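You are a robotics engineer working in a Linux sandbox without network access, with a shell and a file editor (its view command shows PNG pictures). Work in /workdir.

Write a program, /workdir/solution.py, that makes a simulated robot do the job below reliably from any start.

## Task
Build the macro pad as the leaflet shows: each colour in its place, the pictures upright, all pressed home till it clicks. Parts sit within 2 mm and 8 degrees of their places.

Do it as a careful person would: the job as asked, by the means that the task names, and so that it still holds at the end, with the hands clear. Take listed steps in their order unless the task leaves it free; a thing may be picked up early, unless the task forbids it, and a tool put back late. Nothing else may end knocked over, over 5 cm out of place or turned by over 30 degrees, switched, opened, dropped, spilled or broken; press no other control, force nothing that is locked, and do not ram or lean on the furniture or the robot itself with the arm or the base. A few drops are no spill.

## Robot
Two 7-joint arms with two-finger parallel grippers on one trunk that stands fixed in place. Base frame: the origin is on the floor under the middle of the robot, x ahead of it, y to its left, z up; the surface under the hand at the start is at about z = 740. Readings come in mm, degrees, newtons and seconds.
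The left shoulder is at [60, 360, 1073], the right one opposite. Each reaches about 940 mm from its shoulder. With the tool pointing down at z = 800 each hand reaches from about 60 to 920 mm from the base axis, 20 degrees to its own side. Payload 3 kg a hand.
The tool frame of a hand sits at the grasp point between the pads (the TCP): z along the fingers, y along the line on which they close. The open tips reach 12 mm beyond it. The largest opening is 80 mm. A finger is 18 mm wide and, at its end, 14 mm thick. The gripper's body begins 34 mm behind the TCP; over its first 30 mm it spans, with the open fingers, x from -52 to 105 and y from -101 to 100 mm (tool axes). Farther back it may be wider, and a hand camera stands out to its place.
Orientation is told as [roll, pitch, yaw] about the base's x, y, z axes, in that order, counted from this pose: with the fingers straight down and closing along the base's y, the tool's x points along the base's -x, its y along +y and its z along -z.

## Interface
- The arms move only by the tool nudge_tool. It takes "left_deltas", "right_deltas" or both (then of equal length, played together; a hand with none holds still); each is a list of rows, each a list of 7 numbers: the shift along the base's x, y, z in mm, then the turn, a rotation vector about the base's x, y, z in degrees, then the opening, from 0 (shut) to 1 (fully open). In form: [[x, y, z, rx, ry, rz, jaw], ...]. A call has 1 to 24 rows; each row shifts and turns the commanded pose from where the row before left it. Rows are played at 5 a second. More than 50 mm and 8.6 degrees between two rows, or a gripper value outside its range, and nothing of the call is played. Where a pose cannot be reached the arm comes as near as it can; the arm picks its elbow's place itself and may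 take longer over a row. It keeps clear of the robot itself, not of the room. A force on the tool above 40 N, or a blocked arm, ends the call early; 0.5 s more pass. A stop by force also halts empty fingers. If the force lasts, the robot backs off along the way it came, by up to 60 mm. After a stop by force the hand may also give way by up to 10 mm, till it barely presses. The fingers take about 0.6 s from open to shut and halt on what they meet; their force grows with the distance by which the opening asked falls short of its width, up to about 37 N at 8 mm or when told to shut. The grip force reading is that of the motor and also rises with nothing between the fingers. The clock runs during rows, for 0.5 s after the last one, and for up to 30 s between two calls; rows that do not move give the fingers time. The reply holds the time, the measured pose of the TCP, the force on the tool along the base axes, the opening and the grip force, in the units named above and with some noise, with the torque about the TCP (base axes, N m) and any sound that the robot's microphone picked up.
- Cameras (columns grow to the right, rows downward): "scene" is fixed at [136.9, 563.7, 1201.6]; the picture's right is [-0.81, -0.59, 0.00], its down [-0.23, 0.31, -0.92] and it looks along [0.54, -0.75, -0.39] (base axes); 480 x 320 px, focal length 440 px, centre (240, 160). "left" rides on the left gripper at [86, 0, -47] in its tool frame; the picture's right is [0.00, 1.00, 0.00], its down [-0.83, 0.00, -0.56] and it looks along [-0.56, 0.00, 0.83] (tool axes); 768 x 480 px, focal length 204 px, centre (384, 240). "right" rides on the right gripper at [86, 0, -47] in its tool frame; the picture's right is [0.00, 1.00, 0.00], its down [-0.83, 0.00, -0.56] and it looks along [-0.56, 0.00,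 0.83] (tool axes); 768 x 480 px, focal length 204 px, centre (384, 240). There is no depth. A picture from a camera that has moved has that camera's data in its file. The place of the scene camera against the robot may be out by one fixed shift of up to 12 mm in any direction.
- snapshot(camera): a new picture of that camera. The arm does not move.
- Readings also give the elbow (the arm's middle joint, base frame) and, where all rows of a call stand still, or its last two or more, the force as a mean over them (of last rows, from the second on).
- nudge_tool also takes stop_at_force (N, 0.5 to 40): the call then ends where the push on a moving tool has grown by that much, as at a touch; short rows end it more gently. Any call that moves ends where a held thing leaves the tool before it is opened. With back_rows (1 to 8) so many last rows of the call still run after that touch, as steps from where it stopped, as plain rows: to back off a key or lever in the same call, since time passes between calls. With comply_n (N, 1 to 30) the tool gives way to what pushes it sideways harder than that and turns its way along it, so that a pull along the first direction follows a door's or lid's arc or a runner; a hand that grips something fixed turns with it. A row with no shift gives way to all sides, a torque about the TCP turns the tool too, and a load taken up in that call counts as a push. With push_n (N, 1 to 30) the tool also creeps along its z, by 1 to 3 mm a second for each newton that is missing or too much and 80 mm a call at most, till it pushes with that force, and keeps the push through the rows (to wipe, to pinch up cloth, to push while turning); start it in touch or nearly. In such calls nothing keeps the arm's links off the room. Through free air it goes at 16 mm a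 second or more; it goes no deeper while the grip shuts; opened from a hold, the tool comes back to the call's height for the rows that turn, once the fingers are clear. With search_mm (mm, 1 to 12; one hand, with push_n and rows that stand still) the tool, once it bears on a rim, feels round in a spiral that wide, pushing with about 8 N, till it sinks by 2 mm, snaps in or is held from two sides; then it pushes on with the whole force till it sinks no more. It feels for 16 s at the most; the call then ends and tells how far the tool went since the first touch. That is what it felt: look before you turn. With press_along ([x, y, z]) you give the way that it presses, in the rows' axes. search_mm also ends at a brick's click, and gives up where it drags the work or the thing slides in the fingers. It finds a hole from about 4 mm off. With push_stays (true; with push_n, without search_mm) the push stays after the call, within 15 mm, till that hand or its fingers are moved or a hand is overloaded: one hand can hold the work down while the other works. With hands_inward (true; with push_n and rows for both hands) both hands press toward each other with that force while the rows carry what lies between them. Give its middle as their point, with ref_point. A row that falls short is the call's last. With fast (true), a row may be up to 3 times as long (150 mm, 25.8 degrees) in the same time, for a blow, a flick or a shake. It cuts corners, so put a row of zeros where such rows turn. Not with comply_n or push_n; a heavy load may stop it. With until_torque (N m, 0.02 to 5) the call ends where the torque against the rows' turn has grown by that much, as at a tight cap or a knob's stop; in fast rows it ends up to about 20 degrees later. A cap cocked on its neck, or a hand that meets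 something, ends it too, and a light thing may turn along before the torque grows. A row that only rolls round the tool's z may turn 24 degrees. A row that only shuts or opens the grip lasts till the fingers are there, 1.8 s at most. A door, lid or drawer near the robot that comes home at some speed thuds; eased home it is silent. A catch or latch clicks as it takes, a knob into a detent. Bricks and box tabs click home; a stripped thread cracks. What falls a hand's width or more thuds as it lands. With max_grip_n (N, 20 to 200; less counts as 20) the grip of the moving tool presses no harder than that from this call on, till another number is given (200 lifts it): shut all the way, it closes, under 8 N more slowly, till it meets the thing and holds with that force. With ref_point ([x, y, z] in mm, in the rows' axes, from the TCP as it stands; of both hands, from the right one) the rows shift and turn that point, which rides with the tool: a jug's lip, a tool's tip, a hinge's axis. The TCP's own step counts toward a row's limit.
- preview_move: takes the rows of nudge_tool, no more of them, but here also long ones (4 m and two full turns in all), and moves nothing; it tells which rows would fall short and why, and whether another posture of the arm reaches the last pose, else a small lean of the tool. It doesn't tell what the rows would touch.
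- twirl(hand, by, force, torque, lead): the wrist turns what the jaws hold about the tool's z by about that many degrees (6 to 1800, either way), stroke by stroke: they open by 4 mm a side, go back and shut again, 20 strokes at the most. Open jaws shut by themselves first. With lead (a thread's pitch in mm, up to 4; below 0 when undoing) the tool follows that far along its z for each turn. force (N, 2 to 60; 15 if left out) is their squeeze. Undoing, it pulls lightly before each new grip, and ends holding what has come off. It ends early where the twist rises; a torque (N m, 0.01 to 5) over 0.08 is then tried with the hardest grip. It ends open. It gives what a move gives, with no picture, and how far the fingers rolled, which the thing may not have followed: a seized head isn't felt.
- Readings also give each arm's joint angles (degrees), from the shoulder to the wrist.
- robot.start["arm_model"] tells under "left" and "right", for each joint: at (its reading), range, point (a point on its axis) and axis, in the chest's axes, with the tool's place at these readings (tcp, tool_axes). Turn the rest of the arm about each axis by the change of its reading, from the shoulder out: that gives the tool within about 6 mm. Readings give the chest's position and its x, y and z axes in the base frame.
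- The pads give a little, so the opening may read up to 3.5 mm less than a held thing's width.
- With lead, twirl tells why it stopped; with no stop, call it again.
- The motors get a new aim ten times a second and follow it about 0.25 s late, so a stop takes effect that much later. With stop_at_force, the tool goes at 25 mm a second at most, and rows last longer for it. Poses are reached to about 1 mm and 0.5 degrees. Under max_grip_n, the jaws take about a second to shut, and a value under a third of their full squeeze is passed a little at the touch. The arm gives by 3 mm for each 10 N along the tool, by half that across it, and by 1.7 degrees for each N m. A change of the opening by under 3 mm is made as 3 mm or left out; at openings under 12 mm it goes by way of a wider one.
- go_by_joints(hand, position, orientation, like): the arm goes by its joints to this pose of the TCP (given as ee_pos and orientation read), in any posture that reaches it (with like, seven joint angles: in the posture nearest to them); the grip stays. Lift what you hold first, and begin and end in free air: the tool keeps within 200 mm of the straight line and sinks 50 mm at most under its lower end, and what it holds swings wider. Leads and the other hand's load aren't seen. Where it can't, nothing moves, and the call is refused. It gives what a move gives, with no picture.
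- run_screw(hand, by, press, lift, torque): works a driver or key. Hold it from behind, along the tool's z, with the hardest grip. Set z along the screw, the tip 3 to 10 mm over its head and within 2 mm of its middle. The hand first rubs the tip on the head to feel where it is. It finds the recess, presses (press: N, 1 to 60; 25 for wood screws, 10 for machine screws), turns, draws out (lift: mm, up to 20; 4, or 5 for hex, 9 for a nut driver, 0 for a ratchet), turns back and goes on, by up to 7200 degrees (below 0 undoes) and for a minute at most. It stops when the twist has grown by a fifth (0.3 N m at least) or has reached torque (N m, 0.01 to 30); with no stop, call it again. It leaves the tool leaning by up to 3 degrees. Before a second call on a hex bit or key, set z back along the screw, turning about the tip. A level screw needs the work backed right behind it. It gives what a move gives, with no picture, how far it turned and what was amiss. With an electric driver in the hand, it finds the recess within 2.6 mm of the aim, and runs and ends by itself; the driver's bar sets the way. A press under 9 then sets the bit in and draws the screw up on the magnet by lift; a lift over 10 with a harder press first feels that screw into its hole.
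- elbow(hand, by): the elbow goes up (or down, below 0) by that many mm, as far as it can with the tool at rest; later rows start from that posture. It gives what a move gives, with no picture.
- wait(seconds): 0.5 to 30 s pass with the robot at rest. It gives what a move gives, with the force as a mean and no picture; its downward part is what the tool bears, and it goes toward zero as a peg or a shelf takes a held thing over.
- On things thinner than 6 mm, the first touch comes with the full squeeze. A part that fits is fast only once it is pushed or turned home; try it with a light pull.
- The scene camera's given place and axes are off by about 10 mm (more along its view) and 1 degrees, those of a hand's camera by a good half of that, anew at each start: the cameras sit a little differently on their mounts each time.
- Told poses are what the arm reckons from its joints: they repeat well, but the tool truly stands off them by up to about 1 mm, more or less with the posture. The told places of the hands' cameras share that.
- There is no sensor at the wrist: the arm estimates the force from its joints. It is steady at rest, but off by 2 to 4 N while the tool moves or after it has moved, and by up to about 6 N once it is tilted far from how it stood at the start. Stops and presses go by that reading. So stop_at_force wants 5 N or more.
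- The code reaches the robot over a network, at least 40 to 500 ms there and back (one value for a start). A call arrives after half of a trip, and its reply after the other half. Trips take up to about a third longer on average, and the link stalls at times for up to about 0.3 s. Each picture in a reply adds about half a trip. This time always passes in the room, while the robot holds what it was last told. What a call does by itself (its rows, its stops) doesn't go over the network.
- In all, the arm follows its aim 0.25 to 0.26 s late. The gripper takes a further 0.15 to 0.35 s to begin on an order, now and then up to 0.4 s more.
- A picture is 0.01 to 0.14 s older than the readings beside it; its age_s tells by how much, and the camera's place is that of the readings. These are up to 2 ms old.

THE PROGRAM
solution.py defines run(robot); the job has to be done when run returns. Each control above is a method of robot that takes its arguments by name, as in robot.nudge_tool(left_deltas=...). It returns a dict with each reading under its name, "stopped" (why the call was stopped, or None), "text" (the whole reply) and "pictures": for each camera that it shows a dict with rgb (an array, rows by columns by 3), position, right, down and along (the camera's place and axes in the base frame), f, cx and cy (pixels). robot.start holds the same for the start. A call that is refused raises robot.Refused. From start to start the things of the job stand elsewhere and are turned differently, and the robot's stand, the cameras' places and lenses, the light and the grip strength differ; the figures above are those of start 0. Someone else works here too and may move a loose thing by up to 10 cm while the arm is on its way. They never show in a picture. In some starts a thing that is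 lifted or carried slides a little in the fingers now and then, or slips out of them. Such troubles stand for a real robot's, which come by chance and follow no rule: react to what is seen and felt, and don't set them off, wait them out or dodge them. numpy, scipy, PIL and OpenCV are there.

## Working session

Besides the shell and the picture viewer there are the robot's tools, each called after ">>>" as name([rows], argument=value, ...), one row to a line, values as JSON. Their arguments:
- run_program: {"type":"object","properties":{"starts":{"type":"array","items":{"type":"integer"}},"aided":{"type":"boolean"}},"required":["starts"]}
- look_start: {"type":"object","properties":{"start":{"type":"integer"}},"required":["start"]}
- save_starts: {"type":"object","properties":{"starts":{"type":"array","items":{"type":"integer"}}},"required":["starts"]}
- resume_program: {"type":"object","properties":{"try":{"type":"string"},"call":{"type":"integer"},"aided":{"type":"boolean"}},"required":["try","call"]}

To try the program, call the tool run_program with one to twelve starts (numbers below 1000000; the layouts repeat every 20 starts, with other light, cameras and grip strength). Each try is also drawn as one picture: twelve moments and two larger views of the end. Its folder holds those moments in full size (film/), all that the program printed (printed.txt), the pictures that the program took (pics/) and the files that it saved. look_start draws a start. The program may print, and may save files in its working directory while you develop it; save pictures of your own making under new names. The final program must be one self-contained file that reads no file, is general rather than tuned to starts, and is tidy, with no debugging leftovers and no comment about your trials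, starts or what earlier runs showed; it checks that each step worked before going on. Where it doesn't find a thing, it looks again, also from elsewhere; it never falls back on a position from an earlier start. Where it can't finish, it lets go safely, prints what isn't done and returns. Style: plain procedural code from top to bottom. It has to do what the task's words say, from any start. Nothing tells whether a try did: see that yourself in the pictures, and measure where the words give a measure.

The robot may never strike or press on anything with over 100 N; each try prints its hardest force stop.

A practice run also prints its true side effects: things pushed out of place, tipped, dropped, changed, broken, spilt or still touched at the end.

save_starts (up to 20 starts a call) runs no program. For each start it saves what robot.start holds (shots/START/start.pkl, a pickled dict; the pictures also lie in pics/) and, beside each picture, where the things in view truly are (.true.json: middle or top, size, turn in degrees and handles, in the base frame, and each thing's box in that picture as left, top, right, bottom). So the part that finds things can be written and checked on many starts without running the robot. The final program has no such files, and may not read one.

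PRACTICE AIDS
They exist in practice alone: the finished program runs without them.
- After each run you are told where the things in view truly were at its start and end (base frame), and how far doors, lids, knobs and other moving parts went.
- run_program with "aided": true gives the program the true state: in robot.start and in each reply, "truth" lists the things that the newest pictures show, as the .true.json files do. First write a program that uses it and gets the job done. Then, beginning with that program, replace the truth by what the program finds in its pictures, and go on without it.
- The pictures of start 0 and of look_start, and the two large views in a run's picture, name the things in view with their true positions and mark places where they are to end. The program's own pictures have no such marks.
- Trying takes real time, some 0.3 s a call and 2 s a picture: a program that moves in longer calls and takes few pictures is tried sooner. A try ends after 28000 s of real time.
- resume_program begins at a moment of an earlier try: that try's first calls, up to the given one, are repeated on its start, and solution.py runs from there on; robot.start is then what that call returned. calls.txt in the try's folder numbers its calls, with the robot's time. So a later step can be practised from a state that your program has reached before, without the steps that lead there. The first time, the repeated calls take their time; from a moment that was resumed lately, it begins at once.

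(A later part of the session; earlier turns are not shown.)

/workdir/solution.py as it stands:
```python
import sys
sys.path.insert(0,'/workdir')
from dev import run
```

```bash
cd /workdir && sed -n 520,1000p sol.py
```

```text
            return 0
        warp[:2] -= fit[2:8].reshape(2, 3) / fit[0]
    return np.clip(fit[1] / fit[0], -2, 2) if misfit[0] < len(terms) * (.1 * fit[0]) ** 2 else 0


# ---------------------------------------------------------------- views from above

def plane_points(frame, half, step):
    x, y = np.meshgrid(*(np.arange(-h, h + step / 2, step) for h in half))
    return apply(frame, np.dstack([x, y, 0 * x]))


def top_view(view, frame, half, step):
    """A view mapped onto the frame's x-y plane, with a weight that favours steep, unhidden sight."""
    points = plane_points(frame, half, step)
    uv = np.float32(project(view, points))
    steep = unit(view.pose[:3, 3] - points)[..., 2] ** 8
    return (cv2.remap(view.image, uv, None, cv2.INTER_LINEAR, borderMode=cv2.BORDER_REPLICATE),
            np.float32(steep * (cv2.remap(view.free, uv, None, cv2.INTER_LINEAR) > .99)))


def mosaic(views, frame, half, step):
    layers = [top_view(view, frame, half, step) for view in views]
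    total = sum(weight for _, weight in layers)
    image = sum(image * weight[..., None] for image, weight in layers) / (total[..., None] + 1e-12)
    image[total == 0] = np.median(image[total > 0], 0) if total.any() else 1
    return image


def sketch(kind, ground, step):
    """How a flat thing looks from above, with a margin of the ground it lies on."""
    solids, prints = drawing(kind)
    half = np.ceil((np.abs(model(kind).corners[:, :2]).max(0) + 8) / step).astype(int)
    image = np.full((*(8 * half[::-1] + 4), 3), PALETTE[ground], np.float32)
    shapes = [(np.vstack(rings_of(body))[:, :2], body.profile[0][2]) for body in solids]
    for outline, colour in shapes + [(outline, ink) for outline, _, ink in prints]:
        corners = np.int32(np.round((np.array(outline) / step + half) * 4 + 1.5))
        cv2.fillConvexPoly(image, cv2.convexHull(corners), PALETTE[colour])
    return cv2.resize(image, None, fx=.25, fy=.25, interpolation=cv2.INTER_AREA)


def match_from_above(views, template, frame, half, step, headings):
    """The pose within the frame's plane at which the template fits best, and the correlation there."""
    image = np.log(mosaic(views, frame, (half, half), step) + .15)
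    template, middle = np.log(template + .15), (len(image) - 1) / 2
    mix = np.float32(3 * np.eye(3) - 2 / 3)
    image, template = (cv2.GaussianBlur(a @ mix, (0, 0), .8) for a in (image, template))
    best = None, -1
    for heading in headings:
        turned = cv2.warpAffine(image, cv2.getRotationMatrix2D((middle, middle), float(heading), 1), image.shape[:2],
                                borderMode=cv2.BORDER_REPLICATE)
        _, fit, _, corner = cv2.minMaxLoc(cv2.matchTemplate(turned, template, cv2.TM_CCOEFF_NORMED))
        if fit > best[1]:
            at = (corner + (np.array(template.shape[1::-1]) - 1) / 2 - middle) * step
            best = frame @ turn(yaw=heading) @ shift(*at), fit
    return best


def spot_flat(views, kind, around, half):
    """Rough pose of a flat thing that lies any way round near a point, and the correlation there."""
    step, ground = (4, 'wood') if kind == 'mat' else (2, 'grey')
    rough, fine = sketch(kind, ground, step), sketch(kind, ground, step / 2)
    pose, _ = match_from_above(views, rough, shift(*around), half, step, range(0, 360, 6))
    matches = [match_from_above(views, fine, shift(z=z) @ pose, (max(rough.shape) / 2 + 16) * step, step / 2,
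                                np.arange(-12, 12.1, 1)) for z in ((0,) if kind == 'mat' else (-12, 0, 12, 24))]
    return max(matches, key=lambda match: match[1])


def find_flat(thing, views, around, half):
    pose, _ = spot_flat(views, thing.kind, around, half)
    return fit_flat(thing, views, [pose, pose @ turn(yaw=180)])


def find_leaflet(views, mat):
    """Frame on the leaflet's lower edge, y pointing away from the robot: where wood gives way to paper."""
    best, strongest = None, -np.inf
    for heading in range(-110, -69):
        frame = shift(mat[0, 3] + 215, mat[1, 3], TABLE) @ turn(yaw=heading)
        image = np.log(mosaic(views, frame, (400, 84), 2) + .1)
        warmth = image[..., 0] - image[..., 2]
        wood = np.percentile(warmth, 75)
        paper = np.clip((wood - warmth) / .25, 0, 1) * (warmth > wood - .6)
        edge = cv2.blur(paper[6:] - paper[:-6], (211, 3), borderType=cv2.BORDER_CONSTANT)
        row, column = np.unravel_index(edge.argmax(), edge.shape)
        if edge.max() > strongest:
            best, strongest = frame @ shift(2 * column - 400, 2 * row - 78), edge.max()
    return best if strongest > .3 else shift(mat[0, 3] + 170, mat[1, 3], TABLE) @ turn(yaw=-90)


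def oddness(views, mat):
    """Points all over the work area, and how much each differs from its surroundings in all four directions."""
    half = int(mat[0, 3] + 240 - TABLE_EDGE) // 2, 440
    frame = shift(TABLE_EDGE + half[0], mat[1, 3], TABLE + 11)
    total, weights = 0, 1e-4
    for view in views:
        image, weight = top_view(view, frame, half, 2)
        image = cv2.GaussianBlur(np.log(image + .15), (0, 0), .6)
        contrast = np.min([np.median([norm(image - np.roll(image, way * n, axis), axis=2) for n in (10, 14, 18)], 0)
                           for way in (1, -1) for axis in (0, 1)], 0)
        total, weights = total + weight * contrast.clip(0, .6), weights + weight
    return plane_points(frame, half, 2)[10:-10, 10:-10], (total / weights)[10:-10, 10:-10]


# ---------------------------------------------------------------- reach and room for the hands

def shoulder(hand):
    return np.array([60., 360 * SIDE[hand], 1073])


def mid_heading(hand, point):
    """The heading in the middle of the wrist's range at that point."""
    dx, dy = point[:2] - shoulder(hand)[:2]
    return np.degrees(np.arctan2(dy, dx)) - 45 * SIDE[hand]


def angles(hand, pose):
    roll, pitch, yaw = Rotation.from_matrix((pose @ DOWN)[:3, :3]).as_euler('xyz', degrees=True)
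    middle = mid_heading(hand, pose[:3, 3])
    return np.array([roll, pitch, middle + (yaw - middle + 180) % 360 - 180])


def wrist(hand, pose):
    along = pose[:3, 2]
    forearm = unit((pose[:3, 3] - shoulder(hand)) * (1, 1, 0)) - (0, 0, .45)
    return pose[:3, 3] - 207 * along - 88 * unit(forearm - along * (forearm @ along))


def strain(hand, pose):
    """The share of the arm's reach or of the wrist's turn that a pose takes, whichever is greatest."""
    twist = (heading_of(pose) - mid_heading(hand, pose[:3, 3]) + 180) % 360 - 180
    reach = norm(wrist(hand, pose) - shoulder(hand))
    return max(reach / 700, 240 / reach, abs(twist) / 148)


def within_reach(hand, pose):
    inward = unit((shoulder(hand) - pose[:3, 3]) * (1, 1, 0))
    while norm(wrist(hand, pose) - shoulder(hand)) > 695:
        pose = shift(*3 * inward) @ pose
    return pose


@lru_cache(None)
def finger_points(jaw):
    x, share, z = lattice(np.linspace(-9, 9, 5), np.linspace(0, 1, 4), (TIP, 8, 3, -3, -15, -35)).T
    finger = np.c_[x, jaw / 2 + share * np.interp(z, (-35, 8), (26, 14.3)), z]
    return finger, finger * (1, -1, 1)


def shell_points(lens):
    """Outline of the hand behind its fingers: body, side box, wrist and the camera, whose lens sits at lens."""
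    body = lattice((-25, 0, 25), np.linspace(-105, 105, 15), (-32, -70))
    side_box = lattice((-55, -42, -29), (-20, 0, 20), (-43, -65, -88))
    camera = lattice((-15, 0, 14, 29), (-24, -8, 8, 24), (3, -18, -40))
    flange = [(r * np.cos(a), r * np.sin(a), z) for a in np.arange(12) * np.pi / 6 for r, z in ((98, -112), (98, -155))]
    return np.vstack([body, side_box, camera + LENS, camera + lens, flange])


def boxes_of(things):
    return [(thing.pose @ at, half) for thing in things if thing.pose is not None for at, half in thing.shape.boxes]


def leaflet_box(job):
    return [] if job.leaflet is None else [(job.leaflet @ turn(roll=60) @ shift(0, 150, -100), (230, 170, 103))]


def room_of(boxes):
    """Boxes, given by pose and half sizes, in the form that gaps() takes."""
    return np.float32(inv([at for at, _ in boxes])[:, :3]), np.float32([half for _, half in boxes])


def obstacles(job, but=None, brush=0):
    """All that is known to stand around, the small parts made narrower by as much as the hand may brush them."""
    large, small = (boxes_of(thing for thing in things if thing is not but)
                    for things in ([job.mat, job.base] + job.parts[:2], job.parts[2:]))
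    small = [(at, half - (brush, brush, 0)) for at, half in small]
    return room_of([(shift(z=TABLE - 500), (3000, 3000, 500))] + leaflet_box(job) + large + small)


def occupied(job, part):
    """Where the middle of a small part cannot be: in, under or too near the bulk of the fittings and the pad."""
    boxes = boxes_of([job.mat, job.base] + [other for other in job.parts if other.home])
    core = KINDS[part.kind].core
    return room_of([(at @ shift(z=-20), half + (core, core, core + 20)) for at, half in boxes if half[:2].min() > 3.5])


def gaps(room, points):
    """How far each point is outside each box."""
    frames, halves = room
    return (np.abs(frames @ np.float32(np.c_[points, np.ones(len(points))].T)) - halves[:, :, None]).max(1)


def clearance(job, hand, pose, jaw, room, *load):
    """The least gap between the obstacles in room and the hand at this pose, with the points of its load."""
    points = apply(pose, np.vstack([*finger_points(jaw), job.eyes[hand].shell, *load]))
    return gaps(room, np.vstack([points, wrist(hand, pose) - (0, 0, 68)])).min()


def usable(job, hand, pose, jaw, room, gap):
    failed = any(who == hand and distance(pose, at) < near and angle(pose, at) < 8 for who, at, near in job.failures)
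    return strain(hand, pose) <= 1 and not failed and clearance(job, hand, pose, jaw, room) >= gap


# ---------------------------------------------------------------- moving the working hand

def tool(job):
    return shift(*job.reply[job.hand + '_ee_pos']) @ turn(*job.reply[job.hand + '_orientation']) @ DOWN


def opening(job):
    return job.reply[job.hand + '_gripper_width']


def force(job):
    return job.reply[job.hand + '_contact_force'][2]


def between(hand, start, goal, step):
    """Poses from start to goal, one for each row; the wrist turns the way that stays within its range."""
    a, b = angles(hand, start), angles(hand, goal)
    n = int(max(distance(start, goal) / step, np.abs(b - a).sum() / 8.3)) + 1
    return [shift(*at) @ turn(*turns) @ DOWN
            for at, turns in zip(np.linspace(start[:3, 3], goal[:3, 3], n + 1), np.linspace(a, b, n + 1))]


def route(hand, stops, step):
    return stops[:1] + [pose for a, b in zip(stops, stops[1:]) for pose in between(hand, a, b, step)[1:]]


def lose(job, part, last_seen):
    """Notes that a part has to be searched for, and where to begin."""
    job.hints.append(np.r_[last_seen[:2, 3], TABLE + 20])
    part.pose = job.load = None


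def move(job, *goals, step=40, rest=2, **options):
    """Takes the tool through the goals and lets it rest for some rows. False if it was stopped."""
    poses, jaw = route(job.hand, [tool(job), *goals], step), job.jaws[job.hand] / 80
    rows = [[*(b - a)[:3, 3].tolist(), *Rotation.from_matrix((b @ inv(a))[:3, :3]).as_rotvec(True).tolist(), jaw]
            for a, b in zip(poses, poses[1:])] + [[0, 0, 0, 0, 0, 0, jaw]] * rest
    for first in range(0, len(rows), 24):
        job.reply = job.robot.nudge_tool(**{job.hand + '_deltas': rows[first:first + 24]}, **options)
        job.clicked = job.clicked or 'snap' in job.reply['text']
        if job.load is not None and (opening(job) < 1.5 or 'left the tool' in job.reply['text']):
            # The fingers open, lest they catch the slipping part again by its stem or rim.
            lose(job, job.load, tool(job))
            set_jaw(job, job.grip + 5)
            return False
        if job.reply['stopped']:
            return False
    return True


def set_jaw(job, width):
    job.jaws[job.hand] = width
    move(job, max_grip_n=GRIP)


def glide(job, goal):
    """Goes to the goal straight if that way is free, else over the top and back from the leaflet."""
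    start, room, jaw = tool(job), obstacles(job, job.load), job.jaws[job.hand]
    load = [] if job.load is None else [apply(job.held, job.load.shape.points[:200])]
    ways = [[goal]]
    for back, floor in ((0, 0), (0, 80), (0, 95), (0, 125), (50, 125), (100, 150), (160, 180)):
        height = max(start[2, 3], goal[2, 3], TABLE + floor)
        ways.append([shift(-x, 0, height - end[2, 3]) @ end
                     for end, x in ((start, 0), (start, back), (goal, back), (goal, 0))] + [goal])
    enough = min(12, *(clearance(job, job.hand, end, jaw, room, *load) - .5 for end in (start, goal)))
    best, widest = None, -np.inf
    for way in ways:
        way = [within_reach(job.hand, pose) for pose in route(job.hand, [start] + way, 40)[1:-1]] + [goal]
        gap = min(clearance(job, job.hand, pose, jaw, room, *load) for pose in route(job.hand, [start] + way, 12))
        if gap > widest:
            best, widest = way, gap
        if gap >= enough:
            break
    return move(job, *best, rest=3)


def park(job):
    """Takes the working hand aside, and there unwinds the arm if it has got into a twisted posture."""
    side = SIDE[job.hand]
    glide(job, shift(560, 520 * side, TABLE + 160) @ turn(yaw=-30 * side) @ DOWN)
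    if twisted(job):
        with suppress(job.robot.Refused):
            job.reply = job.robot.go_by_joints(hand=job.hand, position=[560, 520 * side, TABLE + 160],
                                               orientation=[0, 0, -30 * side], like=[-18 * side, 15, 0, 122, 0, 43, 0])


def twisted(job):
    return (np.abs(job.reply[job.hand + '_joint angles'][:5:2]) > (115, 90, 164)).any()


def travel(job, goal):
    """Goes to the goal and tells whether the tool got there; later plans avoid a pose that it could not reach."""
    if job.load is None and twisted(job):
        park(job)
    if not glide(job, goal):
        return False
    if distance(tool(job), goal) < 4 and angle(tool(job), goal) < 2.5:
        return True
    job.failures.append((job.hand, goal, 40))
    return False


def rise(job, height=30):
    move(job, shift(z=4) @ tool(job), step=2, rest=1)
    move(job, shift(z=height - 4) @ tool(job), step=10)


def use(job, hand):
    """Makes hand the working hand; the other one waits out of the way."""
    if hand != job.hand:
        park(job)
        job.hand = hand


# ---------------------------------------------------------------- looking

def picture(job):
    """A view from the working hand, with the pixels that the hand itself leaves free."""
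    shot, eye = job.robot.snapshot(camera=job.hand)['pictures'][job.hand], job.eyes[job.hand]
    told = np.eye(4)
    told[:3] = np.c_[shot['right'], shot['down'], shot['along'], shot['position']]
    view = SimpleNamespace(told=told, tool=tool(job), pose=eye.offset @ told @ eye.mount, focal=shot['f'],
                           centre=np.array([shot['cx'], shot['cy']]) - .5, image=np.float32(shot['rgb'] / eye.grey),
                           free=np.ones(shot['rgb'].shape[:2], np.float32))
    for points in (*finger_points(round(opening(job))), lattice((-26, 26), (-105, 105), (-30, -50))):
        outline = np.int32(project(view, apply(view.tool, points)))
        cv2.fillConvexPoly(view.free, cv2.convexHull(outline), 0)
    view.free = cv2.erode(view.free, np.ones((21, 21)))
    return view


def view_from(job, pose):
    travel(job, pose)
    return picture(job)


def look(job, target, heading, sides=(-40, 40), height=50):
    """Views of a point from sideways shifted places, the hand turned as near to heading as there is room."""
    room = obstacles(job)
    for off in sorted(range(-160, 181, 20), key=abs):
        for up, (pitch, ahead) in product((0, 25), ((0, 55), (0, 25), (15, 55), (30, 55), (-20, 20))):
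            poses = [shift(*target) @ turn(yaw=heading + off) @ shift(ahead, side, height + up)
                     @ turn(pitch=pitch) @ DOWN for side in sides]
            if all(usable(job, job.hand, pose, job.jaws[job.hand], room, 8) for pose in poses):
                if distance(tool(job), poses[-1]) < distance(tool(job), poses[0]):
                    poses.reverse()
                return [view_from(job, pose) for pose in poses]
    return []


def nearer_hand(job, point):
    return min(SIDE, key=lambda hand: norm(point - shoulder(hand)) - 50 * (hand == job.hand))


def find_base(job, x, y):
    """Rough pose of the pad's base, seen from high above a point. False if it does not show."""
    job.base.pose = None
    set_jaw(job, 0)
    view = view_from(job, shift(x, y * SIDE[job.hand], TABLE + 220) @ DOWN)
    pose, fit = spot_flat([view], 'base', (x + 40, 0, TABLE + 20), 330)
    if fit > .42:
        job.base.pose = level(pose, TABLE + 20)
    return fit > .42


def sight_ring(view, near, half, step, sizes):
    """The pixel at which the base's ring shows, or None."""
    image, _ = top_view(view, shift(*near), (half + 20, half + 20), step)
    best, strongest = None, .5
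    for size in sizes:
        n = int(15 * size / step)
        radius = np.hypot(*np.mgrid[-n:n + 1, -n:n + 1]) * step
        ring = np.float32(np.clip((1.5 * size - abs(radius - 11.65 * size)) / step + .5, 0, 1))
        _, fit, _, corner = cv2.minMaxLoc(cv2.matchTemplate(image[..., 0] - image[..., 2], ring, cv2.TM_CCOEFF_NORMED))
        if fit > strongest:
            best, strongest = project(view, near + (*((np.add(corner, n) * step) - half - 20), 0)), fit
    return best


def calibrate(job):
    """Finds how the working hand's camera really sits, from the ring seen under many turns of the hand."""
    hand, side, eye = job.hand, SIDE[job.hand], job.eyes[job.hand]
    ring, views = apply(job.base.pose, (*KNOB_AT, 0)), []
    for twist, pitch, x, y, z in ((45, -15, 20, 0, 132), (45, 0, 20, 45, 62), (45, 0, 60, -45, 62),
                                  (-45, -20, 0, 0, 77), (-45, 0, 80, -45, 57), (-45, 0, 0, 45, 57),
                                  (-45, 30, 40, 0, 82), (-125, 25, 40, 0, 132), (-125, 0, 80, 45, 57),
                                  (-125, 0, 0, -45, 57)):
        attitude = turn(pitch=pitch, yaw=mid_heading(hand, ring) + side * twist) @ DOWN
        views.append(view_from(job, within_reach(hand, shift(*ring) @ attitude @ shift(-x, -side * y, -z))))
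    levers = np.vstack([np.c_[view.tool[:3, :3], np.eye(3)[:, :2]] for view in views])
    offset = shift(*-lstsq(levers, np.ravel([(view.told - view.tool)[:3, 3] for view in views]), rcond=None)[0][3:])

    def misses(guess, sightings):
        for view in views:
            view.pose = offset @ view.told @ nudged(np.eye(4), guess[:6])
        return np.ravel([(project(view, guess[6:]) - pixel) * norm(view.pose[:3, 3] - ring) / view.focal
                         for view, pixel in sightings])

    guess = np.r_[np.zeros(6), ring]
    for half, step, sizes in ((50, .5, 1.07 ** np.arange(-5, 7)), (10, .5, (.93, 1, 1.07)), (1, .1, [1])):
        misses(guess, [])
        sightings = [(view, sight_ring(view, guess[6:], half, step, sizes)) for view in views]
        sightings = [sighting for sighting in sightings if sighting[1] is not None]
        if len(sightings) < 7:
            return False
        guess = least_squares(misses, guess, loss='soft_l1', f_scale=.3, args=(sightings,)).x
    if np.std(misses(guess, sightings)) > .5:
        return False
    eye.offset, eye.mount = offset, nudged(np.eye(4), guess[:6])
    eye.shell = shell_points((inv(views[0].tool) @ views[0].pose)[:3, 3])
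    guesses = [shift(*guess[6:]) @ turn(yaw=heading_of(job.base.pose) + off) @ inv(shift(*KNOB_AT))
               for off in range(-15, 16, 5)]
    job.base.pose = level(fit_flat(job.base, views, guesses)[0], TABLE + 20)
    around = mosaic(views, job.base.pose @ shift(z=-12), (100, 60), 2)
    eye.grey = eye.grey * np.median(np.vstack([around[:6], around[-6:]]), (0, 1))
    return True


def locate_pad(job, views):
    """Follows the pad, which creeps on the mat, by its uppermost layer; all that is home goes with it."""
    if not views:
        return False
    layer = [job.base] + [part for part in job.parts[:2] if part.home]
    pose, strength = fit_flat(layer[-1], views, [layer[-1].pose])
    enough = .6 - .02 * sum(part.home for part in job.parts)
    if strength < enough + .2:
        spotted, other = find_flat(layer[-1], views, layer[-1].pose[:3, 3], 190)
        pose, strength = (spotted, other) if other > 1.1 * strength else (pose, strength)
    if strength < enough:
        return False
    job.base.pose = level(pose, TABLE + 20)
    for part in job.parts:
        if part.home:
            part.pose = job.base.pose @ part.place
    return True


def recognise(job, views, near):
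    """Which loose small part lies near a point: (merit, part, pose), or None."""
    wins = [window(view, near, 38) for view in views]
    loose = [part for part in job.parts[2:] if not part.home]
    shows = {colour: blob_centres(wins, colour, near)[1] for colour in {part.colour for part in loose}}
    colours = [colour for colour in sorted(shows, key=shows.get)[-3:] if shows[colour] > .15]
    fits = [(part, *fit_part(part, wins, near, occupied(job, part))) for part in loose if part.colour in colours]
    # On the pad, paint stands out less than on the mat, and the keys are easily taken for the knob.
    paint, steel = (160, 280) if norm(near - job.base.pose[:3, 3]) < 80 else (250, 250)
    fits = [(merit, part, pose) for part, pose, merit in fits
            if merit > (steel if part.kind == 'knob' else paint) and norm(pose[:2, 3] - near[:2]) < 22]
    return max(fits, key=lambda fit: fit[0], default=None)


def survey(job, thorough):
    """Looks the whole work area over and finds the parts whose whereabouts are not known."""
    views, middle = [], job.base.pose[:2, 3] + rng.uniform(-12, 12, 2) * (job.mat.pose is not None)
    for hand in sorted(SIDE, key=lambda hand: hand != job.hand):
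        use(job, hand)
        set_jaw(job, 0)
        for dx, dy in ((-190, 255), (-90, 255), (-190, 75), (-90, 75), (10, 255), (10, 75), (110, 255), (110, 75)):
            lens = np.r_[middle + (dx, SIDE[hand] * dy), TABLE + 185]
            twist = 45 if norm((lens - shoulder(hand))[:2]) < 600 else -125
            attitude = turn(pitch=24, yaw=mid_heading(hand, lens) + twist * SIDE[hand]) @ DOWN
            views.append(view_from(job, within_reach(hand, shift(*lens) @ attitude @ shift(*-LENS))))
    if job.mat.pose is None:
        job.mat.pose = level(find_flat(job.mat, views[1::2], (*middle, TABLE + 8), 400)[0], TABLE + 8)
        job.leaflet = find_leaflet(views, job.mat.pose)
    for part in job.parts[:2]:
        if part.pose is None:
            part.pose, _ = find_flat(part, views, (*job.mat.pose[:2, 3], TABLE + 23), 420)
    identify(job, *oddness(views, job.mat.pose), thorough)


def remoteness(job, at):
    """Ranks the places to search: near where a part was lost, or else near the mat and the working hand."""
    if job.hints:
        return min(norm(at - hint) for hint in job.hints)
    off_mat = gaps(room_of(boxes_of([job.mat])), [at]).min()
    return norm(at[:2] - tool(job)[:2, 3]) + 10 * max(off_mat - 60, 0) + 100 * (nearer_hand(job, at) != job.hand)
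```

```bash
cd /workdir && sed -n 1000,1460p sol.py
```

```text
def trust(job, points):
    """How much an odd spot counts at each point: less where there is a fitting or a look has found nothing."""
    raised = points.reshape(-1, 3) + (0, 0, 7)
    fixed, flats, leaflet = (gaps(room_of(boxes), raised).min(0).reshape(points.shape[:2])
                             for boxes in (boxes_of([job.mat, job.base]), boxes_of(job.parts[:2]), leaflet_box(job)))
    explained = (fixed < 6) | (flats < 12) | (leaflet < 22)
    for at in job.blanks:
        explained |= norm(points[..., :2] - at[:2], axis=2) < 15
    return np.where((leaflet < 12) | (flats < 7), 0, np.where(explained, 1 / 3, 1))


def suspects(job, points, contrast):
    """Places for close looks: the clear spots that nothing explains, the top of the pad, and last faint spots.
    With each comes whether any clear spot is left."""
    weight, seen, faint = trust(job, points), [], 0
    cells = list(apply(job.base.pose, lattice(range(-60, 61, 30), (-15, 15), [15])))
    while faint < 10 and len(seen) < 60:
        for at in seen + [part.pose[:3, 3] for part in job.parts[2:] if part.pose is not None]:
            contrast = contrast * (norm(points[..., :2] - at[:2], axis=2) > 15)
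        rest = gaussian_filter(contrast, 2.2) * weight
        clear = list(points[(rest == maximum_filter(rest, 13)) & (rest > .22)])
        ranks = [remoteness(job, at) for at in clear]
        ranks += [remoteness(job, at) + (60 if job.hints else 1e4) for at in cells]
        if ranks:
            first = np.argmin(ranks)
            seen.append(clear[first] if first < len(clear) else cells.pop(first - len(clear)))
        else:
            seen.append(points.reshape(-1, 3)[rest.argmax()])
            faint += 1
        yield seen[-1], len(clear) > 0


def identify(job, points, contrast, thorough):
    """Forgets the loose parts that no longer show where they were, then takes close looks until all are known."""
    loose = [part for part in job.parts[2:] if not part.home]
    smooth = gaussian_filter(contrast, 2.2)
    for part in loose:
        if part.pose is not None and not (smooth[norm(points[..., :2] - part.pose[:2, 3], axis=2) < 6] > .06).any():
            lose(job, part, part.pose)
    best = {part.name: 0 if part.pose is None else np.inf for part in loose}
    for spot, clear_left in suspects(job, points, contrast):
        if all(merit > 330 * clear_left for merit in best.values()) or not (clear_left or thorough):
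            break
        use(job, nearer_hand(job, spot))
        views = look(job, spot, 180 + thorough * rng.uniform(-60, 60))
        found = views and recognise(job, views, spot)
        if not found:
            job.blanks.append(spot)
        elif found[0] > best[found[1].name]:
            best[found[1].name], part, part.pose = found
            part.legible = part.symbol != 'flash'
    job.hints = []


def examine(job, part, heading):
    """Takes a close look at where the part is thought to be and corrects its pose. False if it is not there."""
    before, near = part.pose, part.pose[:3, 3]
    flat = part.kind in FLAT
    views = look(job, near, heading, height=62 if flat else 50)
    if not views or (on_place(job, part) and not flat and not locate_pad(job, views)):
        return False
    if flat:
        part.pose, strength = fit_loose_flat(part, views, before)
        return strength > .6
    pose, merit = fit_part(part, [window(view, near, 38) for view in views], near, occupied(job, part))
    if merit < 110 or distance(pose, before) > 3:
        found = recognise(job, views, near)
        if not found or found[1] is not part:
            return False
        pose = found[2]
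    if part.symbol == 'flash':
        pose = min(pose, pose @ turn(yaw=180), key=lambda option: angle(option, before))
        part.legible = part.legible and angle(pose, before) < 30 and distance(pose, before) < 8
    part.pose = pose
    return True


def read_flash(job, part):
    """Settles which way up the flash is by the votes of several close views."""
    votes = 0
    for round_, heading in enumerate(heading_of(tool(job)) + np.array([0, 20, -20, 40, -40, 60])):
        views = look(job, part.pose[:3, 3], heading, sides=(-22, 0, 22), height=32)
        votes += sum(flash_vote(view, part.pose) for view in views)
        if round_ and abs(votes) > 4.5:
            break
    part.pose = part.pose @ turn(yaw=180 * (votes < 0))
    part.legible = abs(votes) > 2


# ---------------------------------------------------------------- planning grips

def on_place(job, part):
    """Whether the part sits on its place well enough to be pressed home."""
    off = inv(job.base.pose @ part.place) @ part.pose
    twist = tilt_of(off) if part.kind == 'knob' else min(angle(off, turn(yaw=a)) for a in KINDS[part.kind].same)
    return norm(off[:2, 3]) < 2 and abs(off[2, 3]) < 3.5 and twist < (2.5 if part.kind in FLAT else 5)


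def grip_pose(kind, spin, depth, slide):
    """The tool's pose in the frame of an upright part that it holds."""
    return turn(yaw=spin) @ shift(slide, 0, KINDS[kind].waist - depth + TIP) @ DOWN


def squared(part, pose):
    """The pose, for the round knob spun so that one pair of grips is level."""
    if part.kind != 'knob' or tilt_of(pose) % 180 < 1:
        return pose
    return pose @ turn(yaw=np.degrees(np.arctan2(pose[2, 1], pose[2, 0])))


def approach(pick):
    """The steepest direction in which the open fingers come off what lies between them."""
    across = pick[:3, 1]
    return unit((0, 0, 1) - across * across[2])


def jaw_for(job, hand, width, pick, room):
    """The widest useful opening with which the hand gets to pick, or None."""
    best = None
    for jaw in (width + 4, width + 7, width + 10):
        if not all(usable(job, hand, shift(*approach(pick) * back) @ pick, jaw, room, 1.3) for back in (0, 8, 30)):
            break
        best = jaw
    return best


def grips(part):
    """Grips on the upright part as (spin, depth, slide, width): the usual ones, then those for a tight place.
    A board that lies flat on the ground is taken by its encoder; keys between neighbours by two corners."""
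    kind = KINDS[part.kind]
    if part.kind in FLAT:
        encoder = [(0, -2.6, KNOB_AT[0], 12), (180, -2.6, -KNOB_AT[0], 12)] * (part.kind == 'board')
        return [list(product(kind.spins, kind.depths, (0, -25, 25, -50, 50), [kind.width])) + encoder]
    return [product(kind.spins, kind.depths, [0], [kind.width]),
            product(np.add(kind.spins, 45), kind.depths, (-4, 4), [1.38 * kind.width])]


def seatings(job, part):
    """The ways in which a hand has room to hold the part on its place."""
    room = obstacles(job, part)
    target = job.base.pose @ part.place @ shift(z=KINDS[part.kind].proud - .5)
    for choice in grips(part):
        ways = [SimpleNamespace(hand=hand, spin=spin, depth=depth, slide=slide, width=width,
                                pose=target @ grip_pose(part.kind, spin, depth, slide))
                for hand, (spin, depth, slide, width) in product(SIDE, choice)]
        ways = [way for way in ways if usable(job, way.hand, way.pose, way.width + 5, room, .8)]
        if ways:
            return ways
    return []


def plan_direct(job, part, pose, ways):
    """The best square grip on the part, lying at pose, with which it can go straight to its place; or None."""
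    kind, room = KINDS[part.kind], obstacles(job, part)
    if part.kind not in FLAT and not (at_rest(part.kind, pose) and tilt_of(pose) < RIGHTS_ITSELF):
        return None
    options = []
    for way, same in product(ways, kind.same):
        pick = pose @ grip_pose(part.kind, way.spin + same, way.depth, way.slide)
        twist = abs(angles(way.hand, pick) - angles(way.hand, way.pose))[2]
        effort = sum(max(strain(way.hand, at) - .9, 0) for at in (pick, way.pose))
        if abs(pick[2, 1]) < .2 or part.kind in FLAT:
            cost = abs(way.slide) / 10 - way.depth + 20 * effort + twist / 90 + 1.5 * (way.hand != job.hand)
            options.append((cost, pick, way))
    plans = []
    for cost, pick, way in sorted(options, key=lambda option: option[0]):
        if plans and cost > plans[0].cost:
            break
        jaw = jaw_for(job, way.hand, way.width, pick, room)
        if jaw:
            plans.append(SimpleNamespace(hand=way.hand, pick=pick, jaw=jaw, held=inv(pick) @ pose, way=way, pitch=0,
                                         cost=cost + (way.width + 10 - jaw) / 3))
            plans.sort(key=lambda plan: plan.cost)
    return plans[0] if plans else None


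def free_patch(job, part):
    """A bare place on the table in front of the mat, between the two arms."""
    others = [other.pose[:2, 3] for other in job.parts if other is not part and other.pose is not None]
    places = lattice(job.mat.pose[0, 3] - (175, 205), range(-160, 161, 20))
    return min(places, key=lambda at: abs(at[1]) - at[0] - 10 * min([90] + [norm(at - xy) for xy in others]))


def on_table(part, pose, patch):
    lowest = (part.shape.corners @ pose[2, :3]).min()
    return shift(*np.r_[patch, TABLE - lowest] - pose[:3, 3]) @ pose


def set_downs(job, hand, part, held, pitch, width, gap):
    """Tool poses that put the held part on the free patch: (pose, the part's pose at rest, how far it falls)."""
    room, patch = obstacles(job, part), free_patch(job, part)
    for off in sorted(range(-140, 141, 20), key=abs):
        put = on_table(part, turn(pitch=pitch, yaw=mid_heading(hand, patch) + off) @ DOWN @ held, patch)
        topple = unit(np.cross((0, 0, 1), put[:3, 2])) * (settled(part.kind, tilt_of(put)) - tilt_of(put))
        for fall in (0, 1, 2, 3.5):
            pose = shift(z=fall - 1) @ put @ inv(held)
            if usable(job, hand, pose, width + 8, room, gap):
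                yield pose, on_table(part, nudged(put, np.r_[0, 0, 0, topple]), patch), fall
                break


def grip_lines(part, pose):
    """Lines on which the fingers can close on the part: middle, direction, width, and a penalty for corners."""
    kind, corners = KINDS[part.kind], apply(pose, part.shape.corners)
    waist = apply(pose, (0, 0, kind.waist))
    lines = [(waist, (pose @ turn(yaw=spin))[:3, 1], kind.width, 0) for spin in kind.spins]
    for heading in range(0, 360, 15):
        across = turn(yaw=heading)[:3, 1]
        extent = (corners - waist) @ across
        lines.append((waist + across * (extent.max() + extent.min()) / 2, across, np.ptp(extent), 30 + np.ptp(extent)))
    return [line for line in lines if abs(line[1][2]) < .59]


def pinched(part, held):
    """How wide the part is where it lies between the pads."""
    x, y, z = apply(held, part.shape.points[:600]).T
    return np.ptp(np.r_[0, y[(np.abs(x) < 8) & (z < TIP - 1)]])


def plan_aside(job, part, brush=0):
    """A grip from which the part can be set down on the free patch as nearly upright as can be; or None.
    With brush, the fingers may graze the neighbours by so much and pinch the part at its rim."""
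    kind, room, pose = KINDS[part.kind], obstacles(job, part, brush), squared(part, part.pose)
    pitches = np.arange(-30, 49, 3)
    turned = np.array([turn(pitch=pitch) @ DOWN for pitch in pitches])
    spots = lattice(range(-8, 9, 4), range(-4, 3, 2)) if brush else lattice((0, -4, 4), kind.depths)
    steps = [(shift(slide, 0, depth - TIP), abs(slide) - .6 * depth - 3 * min(depth, 0)) for slide, depth in spots]
    options = []
    for (middle, across, width, penalty), k in product(grip_lines(part, pose), range(0, len(pitches), 2)):
        slope, heading = np.degrees([np.arcsin(across[2]), np.arctan2(-across[0], across[1])])
        exact, pick = (shift(*middle) @ turn(roll=roll, yaw=heading) @ turned[k]
                       for roll in (slope, np.clip(slope, -20, 20)))
        tilts = tilt_of(turned @ inv(exact) @ pose)
        rests = settled(part.kind, tilts)
        regrips = np.ceil((rests - RIGHTS_ITSELF) / 60).clip(0)
        costs = 25 * regrips + .1 * rests + np.abs(tilts - rests) * np.where(tilts < RIGHTS_ITSELF, .25, 1.5)
        costs += penalty + .03 * (np.abs(pitches) + abs(pitches[k])) + .1 * abs(slope)
        for step, cost in steps:
            cost += 20 * (width - pinched(part, inv(pick @ step) @ pose)) if brush else 0
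            options += [(costs + cost + (hand != job.hand), hand, width, exact @ step, pick @ step) for hand in SIDE]
    best = None
    for costs, hand, width, exact, pick in sorted(options, key=lambda option: option[0].min()):
        if best and costs.min() > best.cost - 1:
            break
        jaw, held = jaw_for(job, hand, width, pick, room), inv(exact) @ pose
        for k in np.argsort(costs)[:12] if jaw else []:
            if best and costs[k] >= best.cost:
                break
            _, _, fall = next(set_downs(job, hand, part, held, pitches[k], width, .8), (None, None, np.inf))
            if costs[k] + 4 * fall < (best.cost if best else np.inf):
                best = SimpleNamespace(hand=hand, pick=pick, jaw=jaw, held=held, way=None, pitch=pitches[k],
                                       cost=costs[k] + 4 * fall)
    return best


def plan_for(job, part):
    plan = plan_direct(job, part, part.pose, seatings(job, part))
    for brush in () if part.kind in FLAT else (0, 1.5, 3):
        plan = plan or plan_aside(job, part, brush)
    return plan


# ---------------------------------------------------------------- handling the parts

def firm(job):
    """Whether the part is still between the fingers as it was taken."""
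    return job.load is not None and abs(opening(job) - job.grip) < 1.5


def let_go(job, pose, play):
    """Opens the fingers a little; the part, if still held, is then expected at pose."""
    if job.load is not None:
        job.load.pose, job.load = pose, None
        set_jaw(job, min(round(opening(job) + play), 80))


def take(job, part, plan):
    """Grips and lifts the part. A grip that fails is not planned again; a second one calls for a new survey."""
    above, near = (shift(*approach(plan.pick) * back) @ plan.pick for back in (30, 8))
    job.jaws[job.hand] = plan.jaw
    if not travel(job, above):
        return
    if move(job, near, step=4, stop_at_force=8) and move(job, plan.pick, step=3, stop_at_force=8):
        error = (inv(tool(job)) @ plan.pick)[:3, 3]
        set_jaw(job, 0)
        if abs(opening(job) + .7 - plan.way.width) < 3 if plan.way else opening(job) > 6:
            job.load, job.grip, job.held = part, opening(job), shift(*error * (1, 0, 1)) @ plan.held
            rise(job, 32)
            return
        set_jaw(job, plan.jaw)
    if part.kind not in FLAT:
        if sum(distance(at, plan.pick) < 20 for _, at, _ in job.failures) == 1:
            lose(job, part, part.pose)
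        job.failures.append((job.hand, plan.pick, 6))
    move(job, above, step=6)


def set_aside(job, part, pitch):
    """Puts the held part on the free patch, if possible turned so that it can go straight to its place."""
    ways, patch = seatings(job, part), free_patch(job, part)
    options = next(filter(None, (list(set_downs(job, job.hand, part, job.held, option, opening(job), .7))
                                 for option in (pitch, pitch - 3, pitch - 6, 0, 15, -15, 30, -30))), [])
    costs = [getattr(plan_direct(job, part, lying, ways), 'cost', 20) + 4 * fall for _, lying, fall in options]
    options = [options[k][:2] for k in np.argsort(costs, kind='stable')]
    plain = shift(*patch, TABLE + TIP + 2) @ turn(yaw=mid_heading(job.hand, patch)) @ DOWN
    for pose, lying in options[:3] + [(plain, on_table(part, plain @ job.held, patch))]:
        if travel(job, shift(z=30) @ pose) or job.load is None:
            break
    if job.load is not None and move(job, shift(z=6) @ pose, step=4, stop_at_force=7):
        move(job, pose, step=1, stop_at_force=7)
    let_go(job, lying, 8)
    rise(job)


def put_back(job, part, plan):
    """Lays the held board or plate on its rails again or, if they are out of reach, where it was taken."""
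    goal = part.stock @ inv(job.held)
    goal = goal if strain(job.hand, goal) <= 1 else plan.pick
    travel(job, shift(z=30) @ goal)
    if job.load is not None:
        move(job, shift(z=-1.5) @ goal, step=2, stop_at_force=7)
        let_go(job, goal @ job.held, 8)
        rise(job)


def put_in_place(job, part, plan):
    """Lowers the held part onto its place and lets go if it sinks as it should."""
    kind, way = KINDS[part.kind], plan.way
    target = job.base.pose @ part.place @ shift(z=kind.proud)
    goal = target @ grip_pose(part.kind, way.spin, way.depth, way.slide) @ plan.held @ inv(job.held)
    if not (travel(job, shift(z=30) @ goal) and firm(job)):
        return
    job.clicked = False
    if move(job, shift(z=15) @ goal, step=4, stop_at_force=7) and firm(job):
        move(job, shift(z=-.6) @ goal, step=2, stop_at_force=kind.lead_in)
    if firm(job) and tool(job)[2, 3] < goal[2, 3] + 2:
        let_go(job, job.base.pose @ part.place, 5.5)
    rise(job, 35)


def handle(job, part, plan):
    """Carries out a plan; the part ends on its place, on the free patch, where it was, or where it fell."""
    flat, target = part.kind in FLAT, (job.base.pose @ part.place)[:3, 3]
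    if plan.way and not (flat and distance(part.pose, job.base.pose) < 90):
        if not locate_pad(job, look(job, target, heading_of(plan.way.pose), height=62 if flat else 50)):
            locate_pad(job, look(job, job.base.pose[:3, 3], rng.uniform(0, 360), height=140))
            return
    take(job, part, plan)
    if plan.way and firm(job):
        put_in_place(job, part, plan)
    if job.load is not None and flat:
        put_back(job, part, plan)
    elif job.load is not None:
        set_aside(job, part, plan.pitch)


def press(job, part):
    """Presses the part with the shut finger tips. True if it clicked or, for the board, lies all the way down."""
    kind = KINDS[part.kind]
    top = apply(job.base.pose @ part.place, (0, 0, kind.top + TIP))
    goal = shift(*top) @ turn(yaw=heading_of(tool(job))) @ DOWN
    # Under load the arm gives way upward and away from its shoulder, so the push leans against both.
    push = 1.7 * (.45 * unit((shoulder(job.hand) - top) * (1, 1, 0)) - (0, 0, 1))
    set_jaw(job, 0)
    travel(job, shift(z=25) @ goal)
    move(job, shift(z=7) @ goal, step=4, stop_at_force=8)
    limit, pushes = force(job) + (31 if kind.proud else 12), 0
    steady = move(job, goal, step=2, stop_at_force=15)
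    while steady and not job.clicked and force(job) < limit and pushes < 12:
        more = 1 if pushes else 2
        steady, pushes = move(job, shift(*push * more) @ tool(job), step=1.5), pushes + more
    home = job.clicked if kind.proud else abs(tool(job)[2, 3] - top[2]) < 2
    move(job, shift(*-push * pushes * steady) @ tool(job), step=2, rest=0)
    rise(job, 25)
    return home


def install(job, part):
    """Looks and acts in turn until the part has clicked home. False if that does not come about."""
    job.clicked, surveys = False, 0
    for _ in range(40):
        if part.pose is None:
            if surveys == 5:
                break
            surveys += 1
            survey(job, thorough=True)
            continue
        surveys = 0
        plan = None if on_place(job, part) else plan_for(job, part)
        use(job, plan.hand if plan else job.hand if on_place(job, part) else nearer_hand(job, part.pose[:3, 3]))
        heading = heading_of(plan.pick if plan else tool(job))
        across = heading + np.copysign(90, mid_heading(job.hand, part.pose[:3, 3]) - heading)
        if not (examine(job, part, heading) or examine(job, part, across)):
            lose(job, part, part.pose)
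        elif on_place(job, part):
            if press(job, part):
                part.home, part.pose = True, job.base.pose @ part.place
                return True
        elif not part.legible and tilt_of(part.pose) < 1:
            read_flash(job, part)
        elif plan := plan_for(job, part):
            use(job, plan.hand)
            handle(job, part, plan)
        else:
            job.failures = []
    return False


def prepare(job):
    """Calibrates both hand cameras and finds the kit. False if the pad's base is nowhere to be seen."""
    for hand in ('right', 'left'):
        use(job, hand)
        if job.base.pose is not None and calibrate(job):
            continue
        if not any(find_base(job, x, y) and calibrate(job) for x, y in LOOKOUTS):
            return False
    for thorough in (False, True):
        if any(part.pose is None for part in job.parts):
            survey(job, thorough)
    for part in job.parts[:2]:
        part.stock = part.pose
    return True


def withdraw(job):
    """Sets down whatever is still held and takes the working hand clear."""
    if job.load is not None:
        move(job, shift(z=TABLE + TIP + 2 - tool(job)[2, 3]) @ tool(job), step=4, stop_at_force=7)
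        let_go(job, None, 8)
        rise(job)
    park(job)


def new_job(robot):
    eyes = {hand: SimpleNamespace(offset=np.eye(4), mount=np.eye(4), grey=np.full(3, 128.),
                                  shell=shell_points(LENS)) for hand in SIDE}
    return SimpleNamespace(robot=robot, reply=robot.start, hand='left', jaws={hand: 0 for hand in SIDE}, eyes=eyes,
                           load=None, grip=0, held=None, clicked=False, failures=[], hints=[], blanks=[],
                           leaflet=None, mat=new_thing('mat', 'mat'), base=new_thing('base', 'base'),
                           parts=list_parts())


def run(robot):
    job = new_job(robot)
    try:
        if prepare(job):
            for part in job.parts:
                if not part.home and not install(job, part):
                    break
    except robot.Refused as refusal:
        print('The robot refused a move:', refusal)
    withdraw(job)
    missing = [part.name for part in job.parts if not part.home]
    print('Not done: ' + ', '.join(missing) if missing else 'The macro pad is built, with every part pressed home.')
```

```bash
cd /workdir && cp sol.py solution.py && cp sol.py sol_v2.py && python3 -c "import solution; print('ok')"
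```

```text
ok
```

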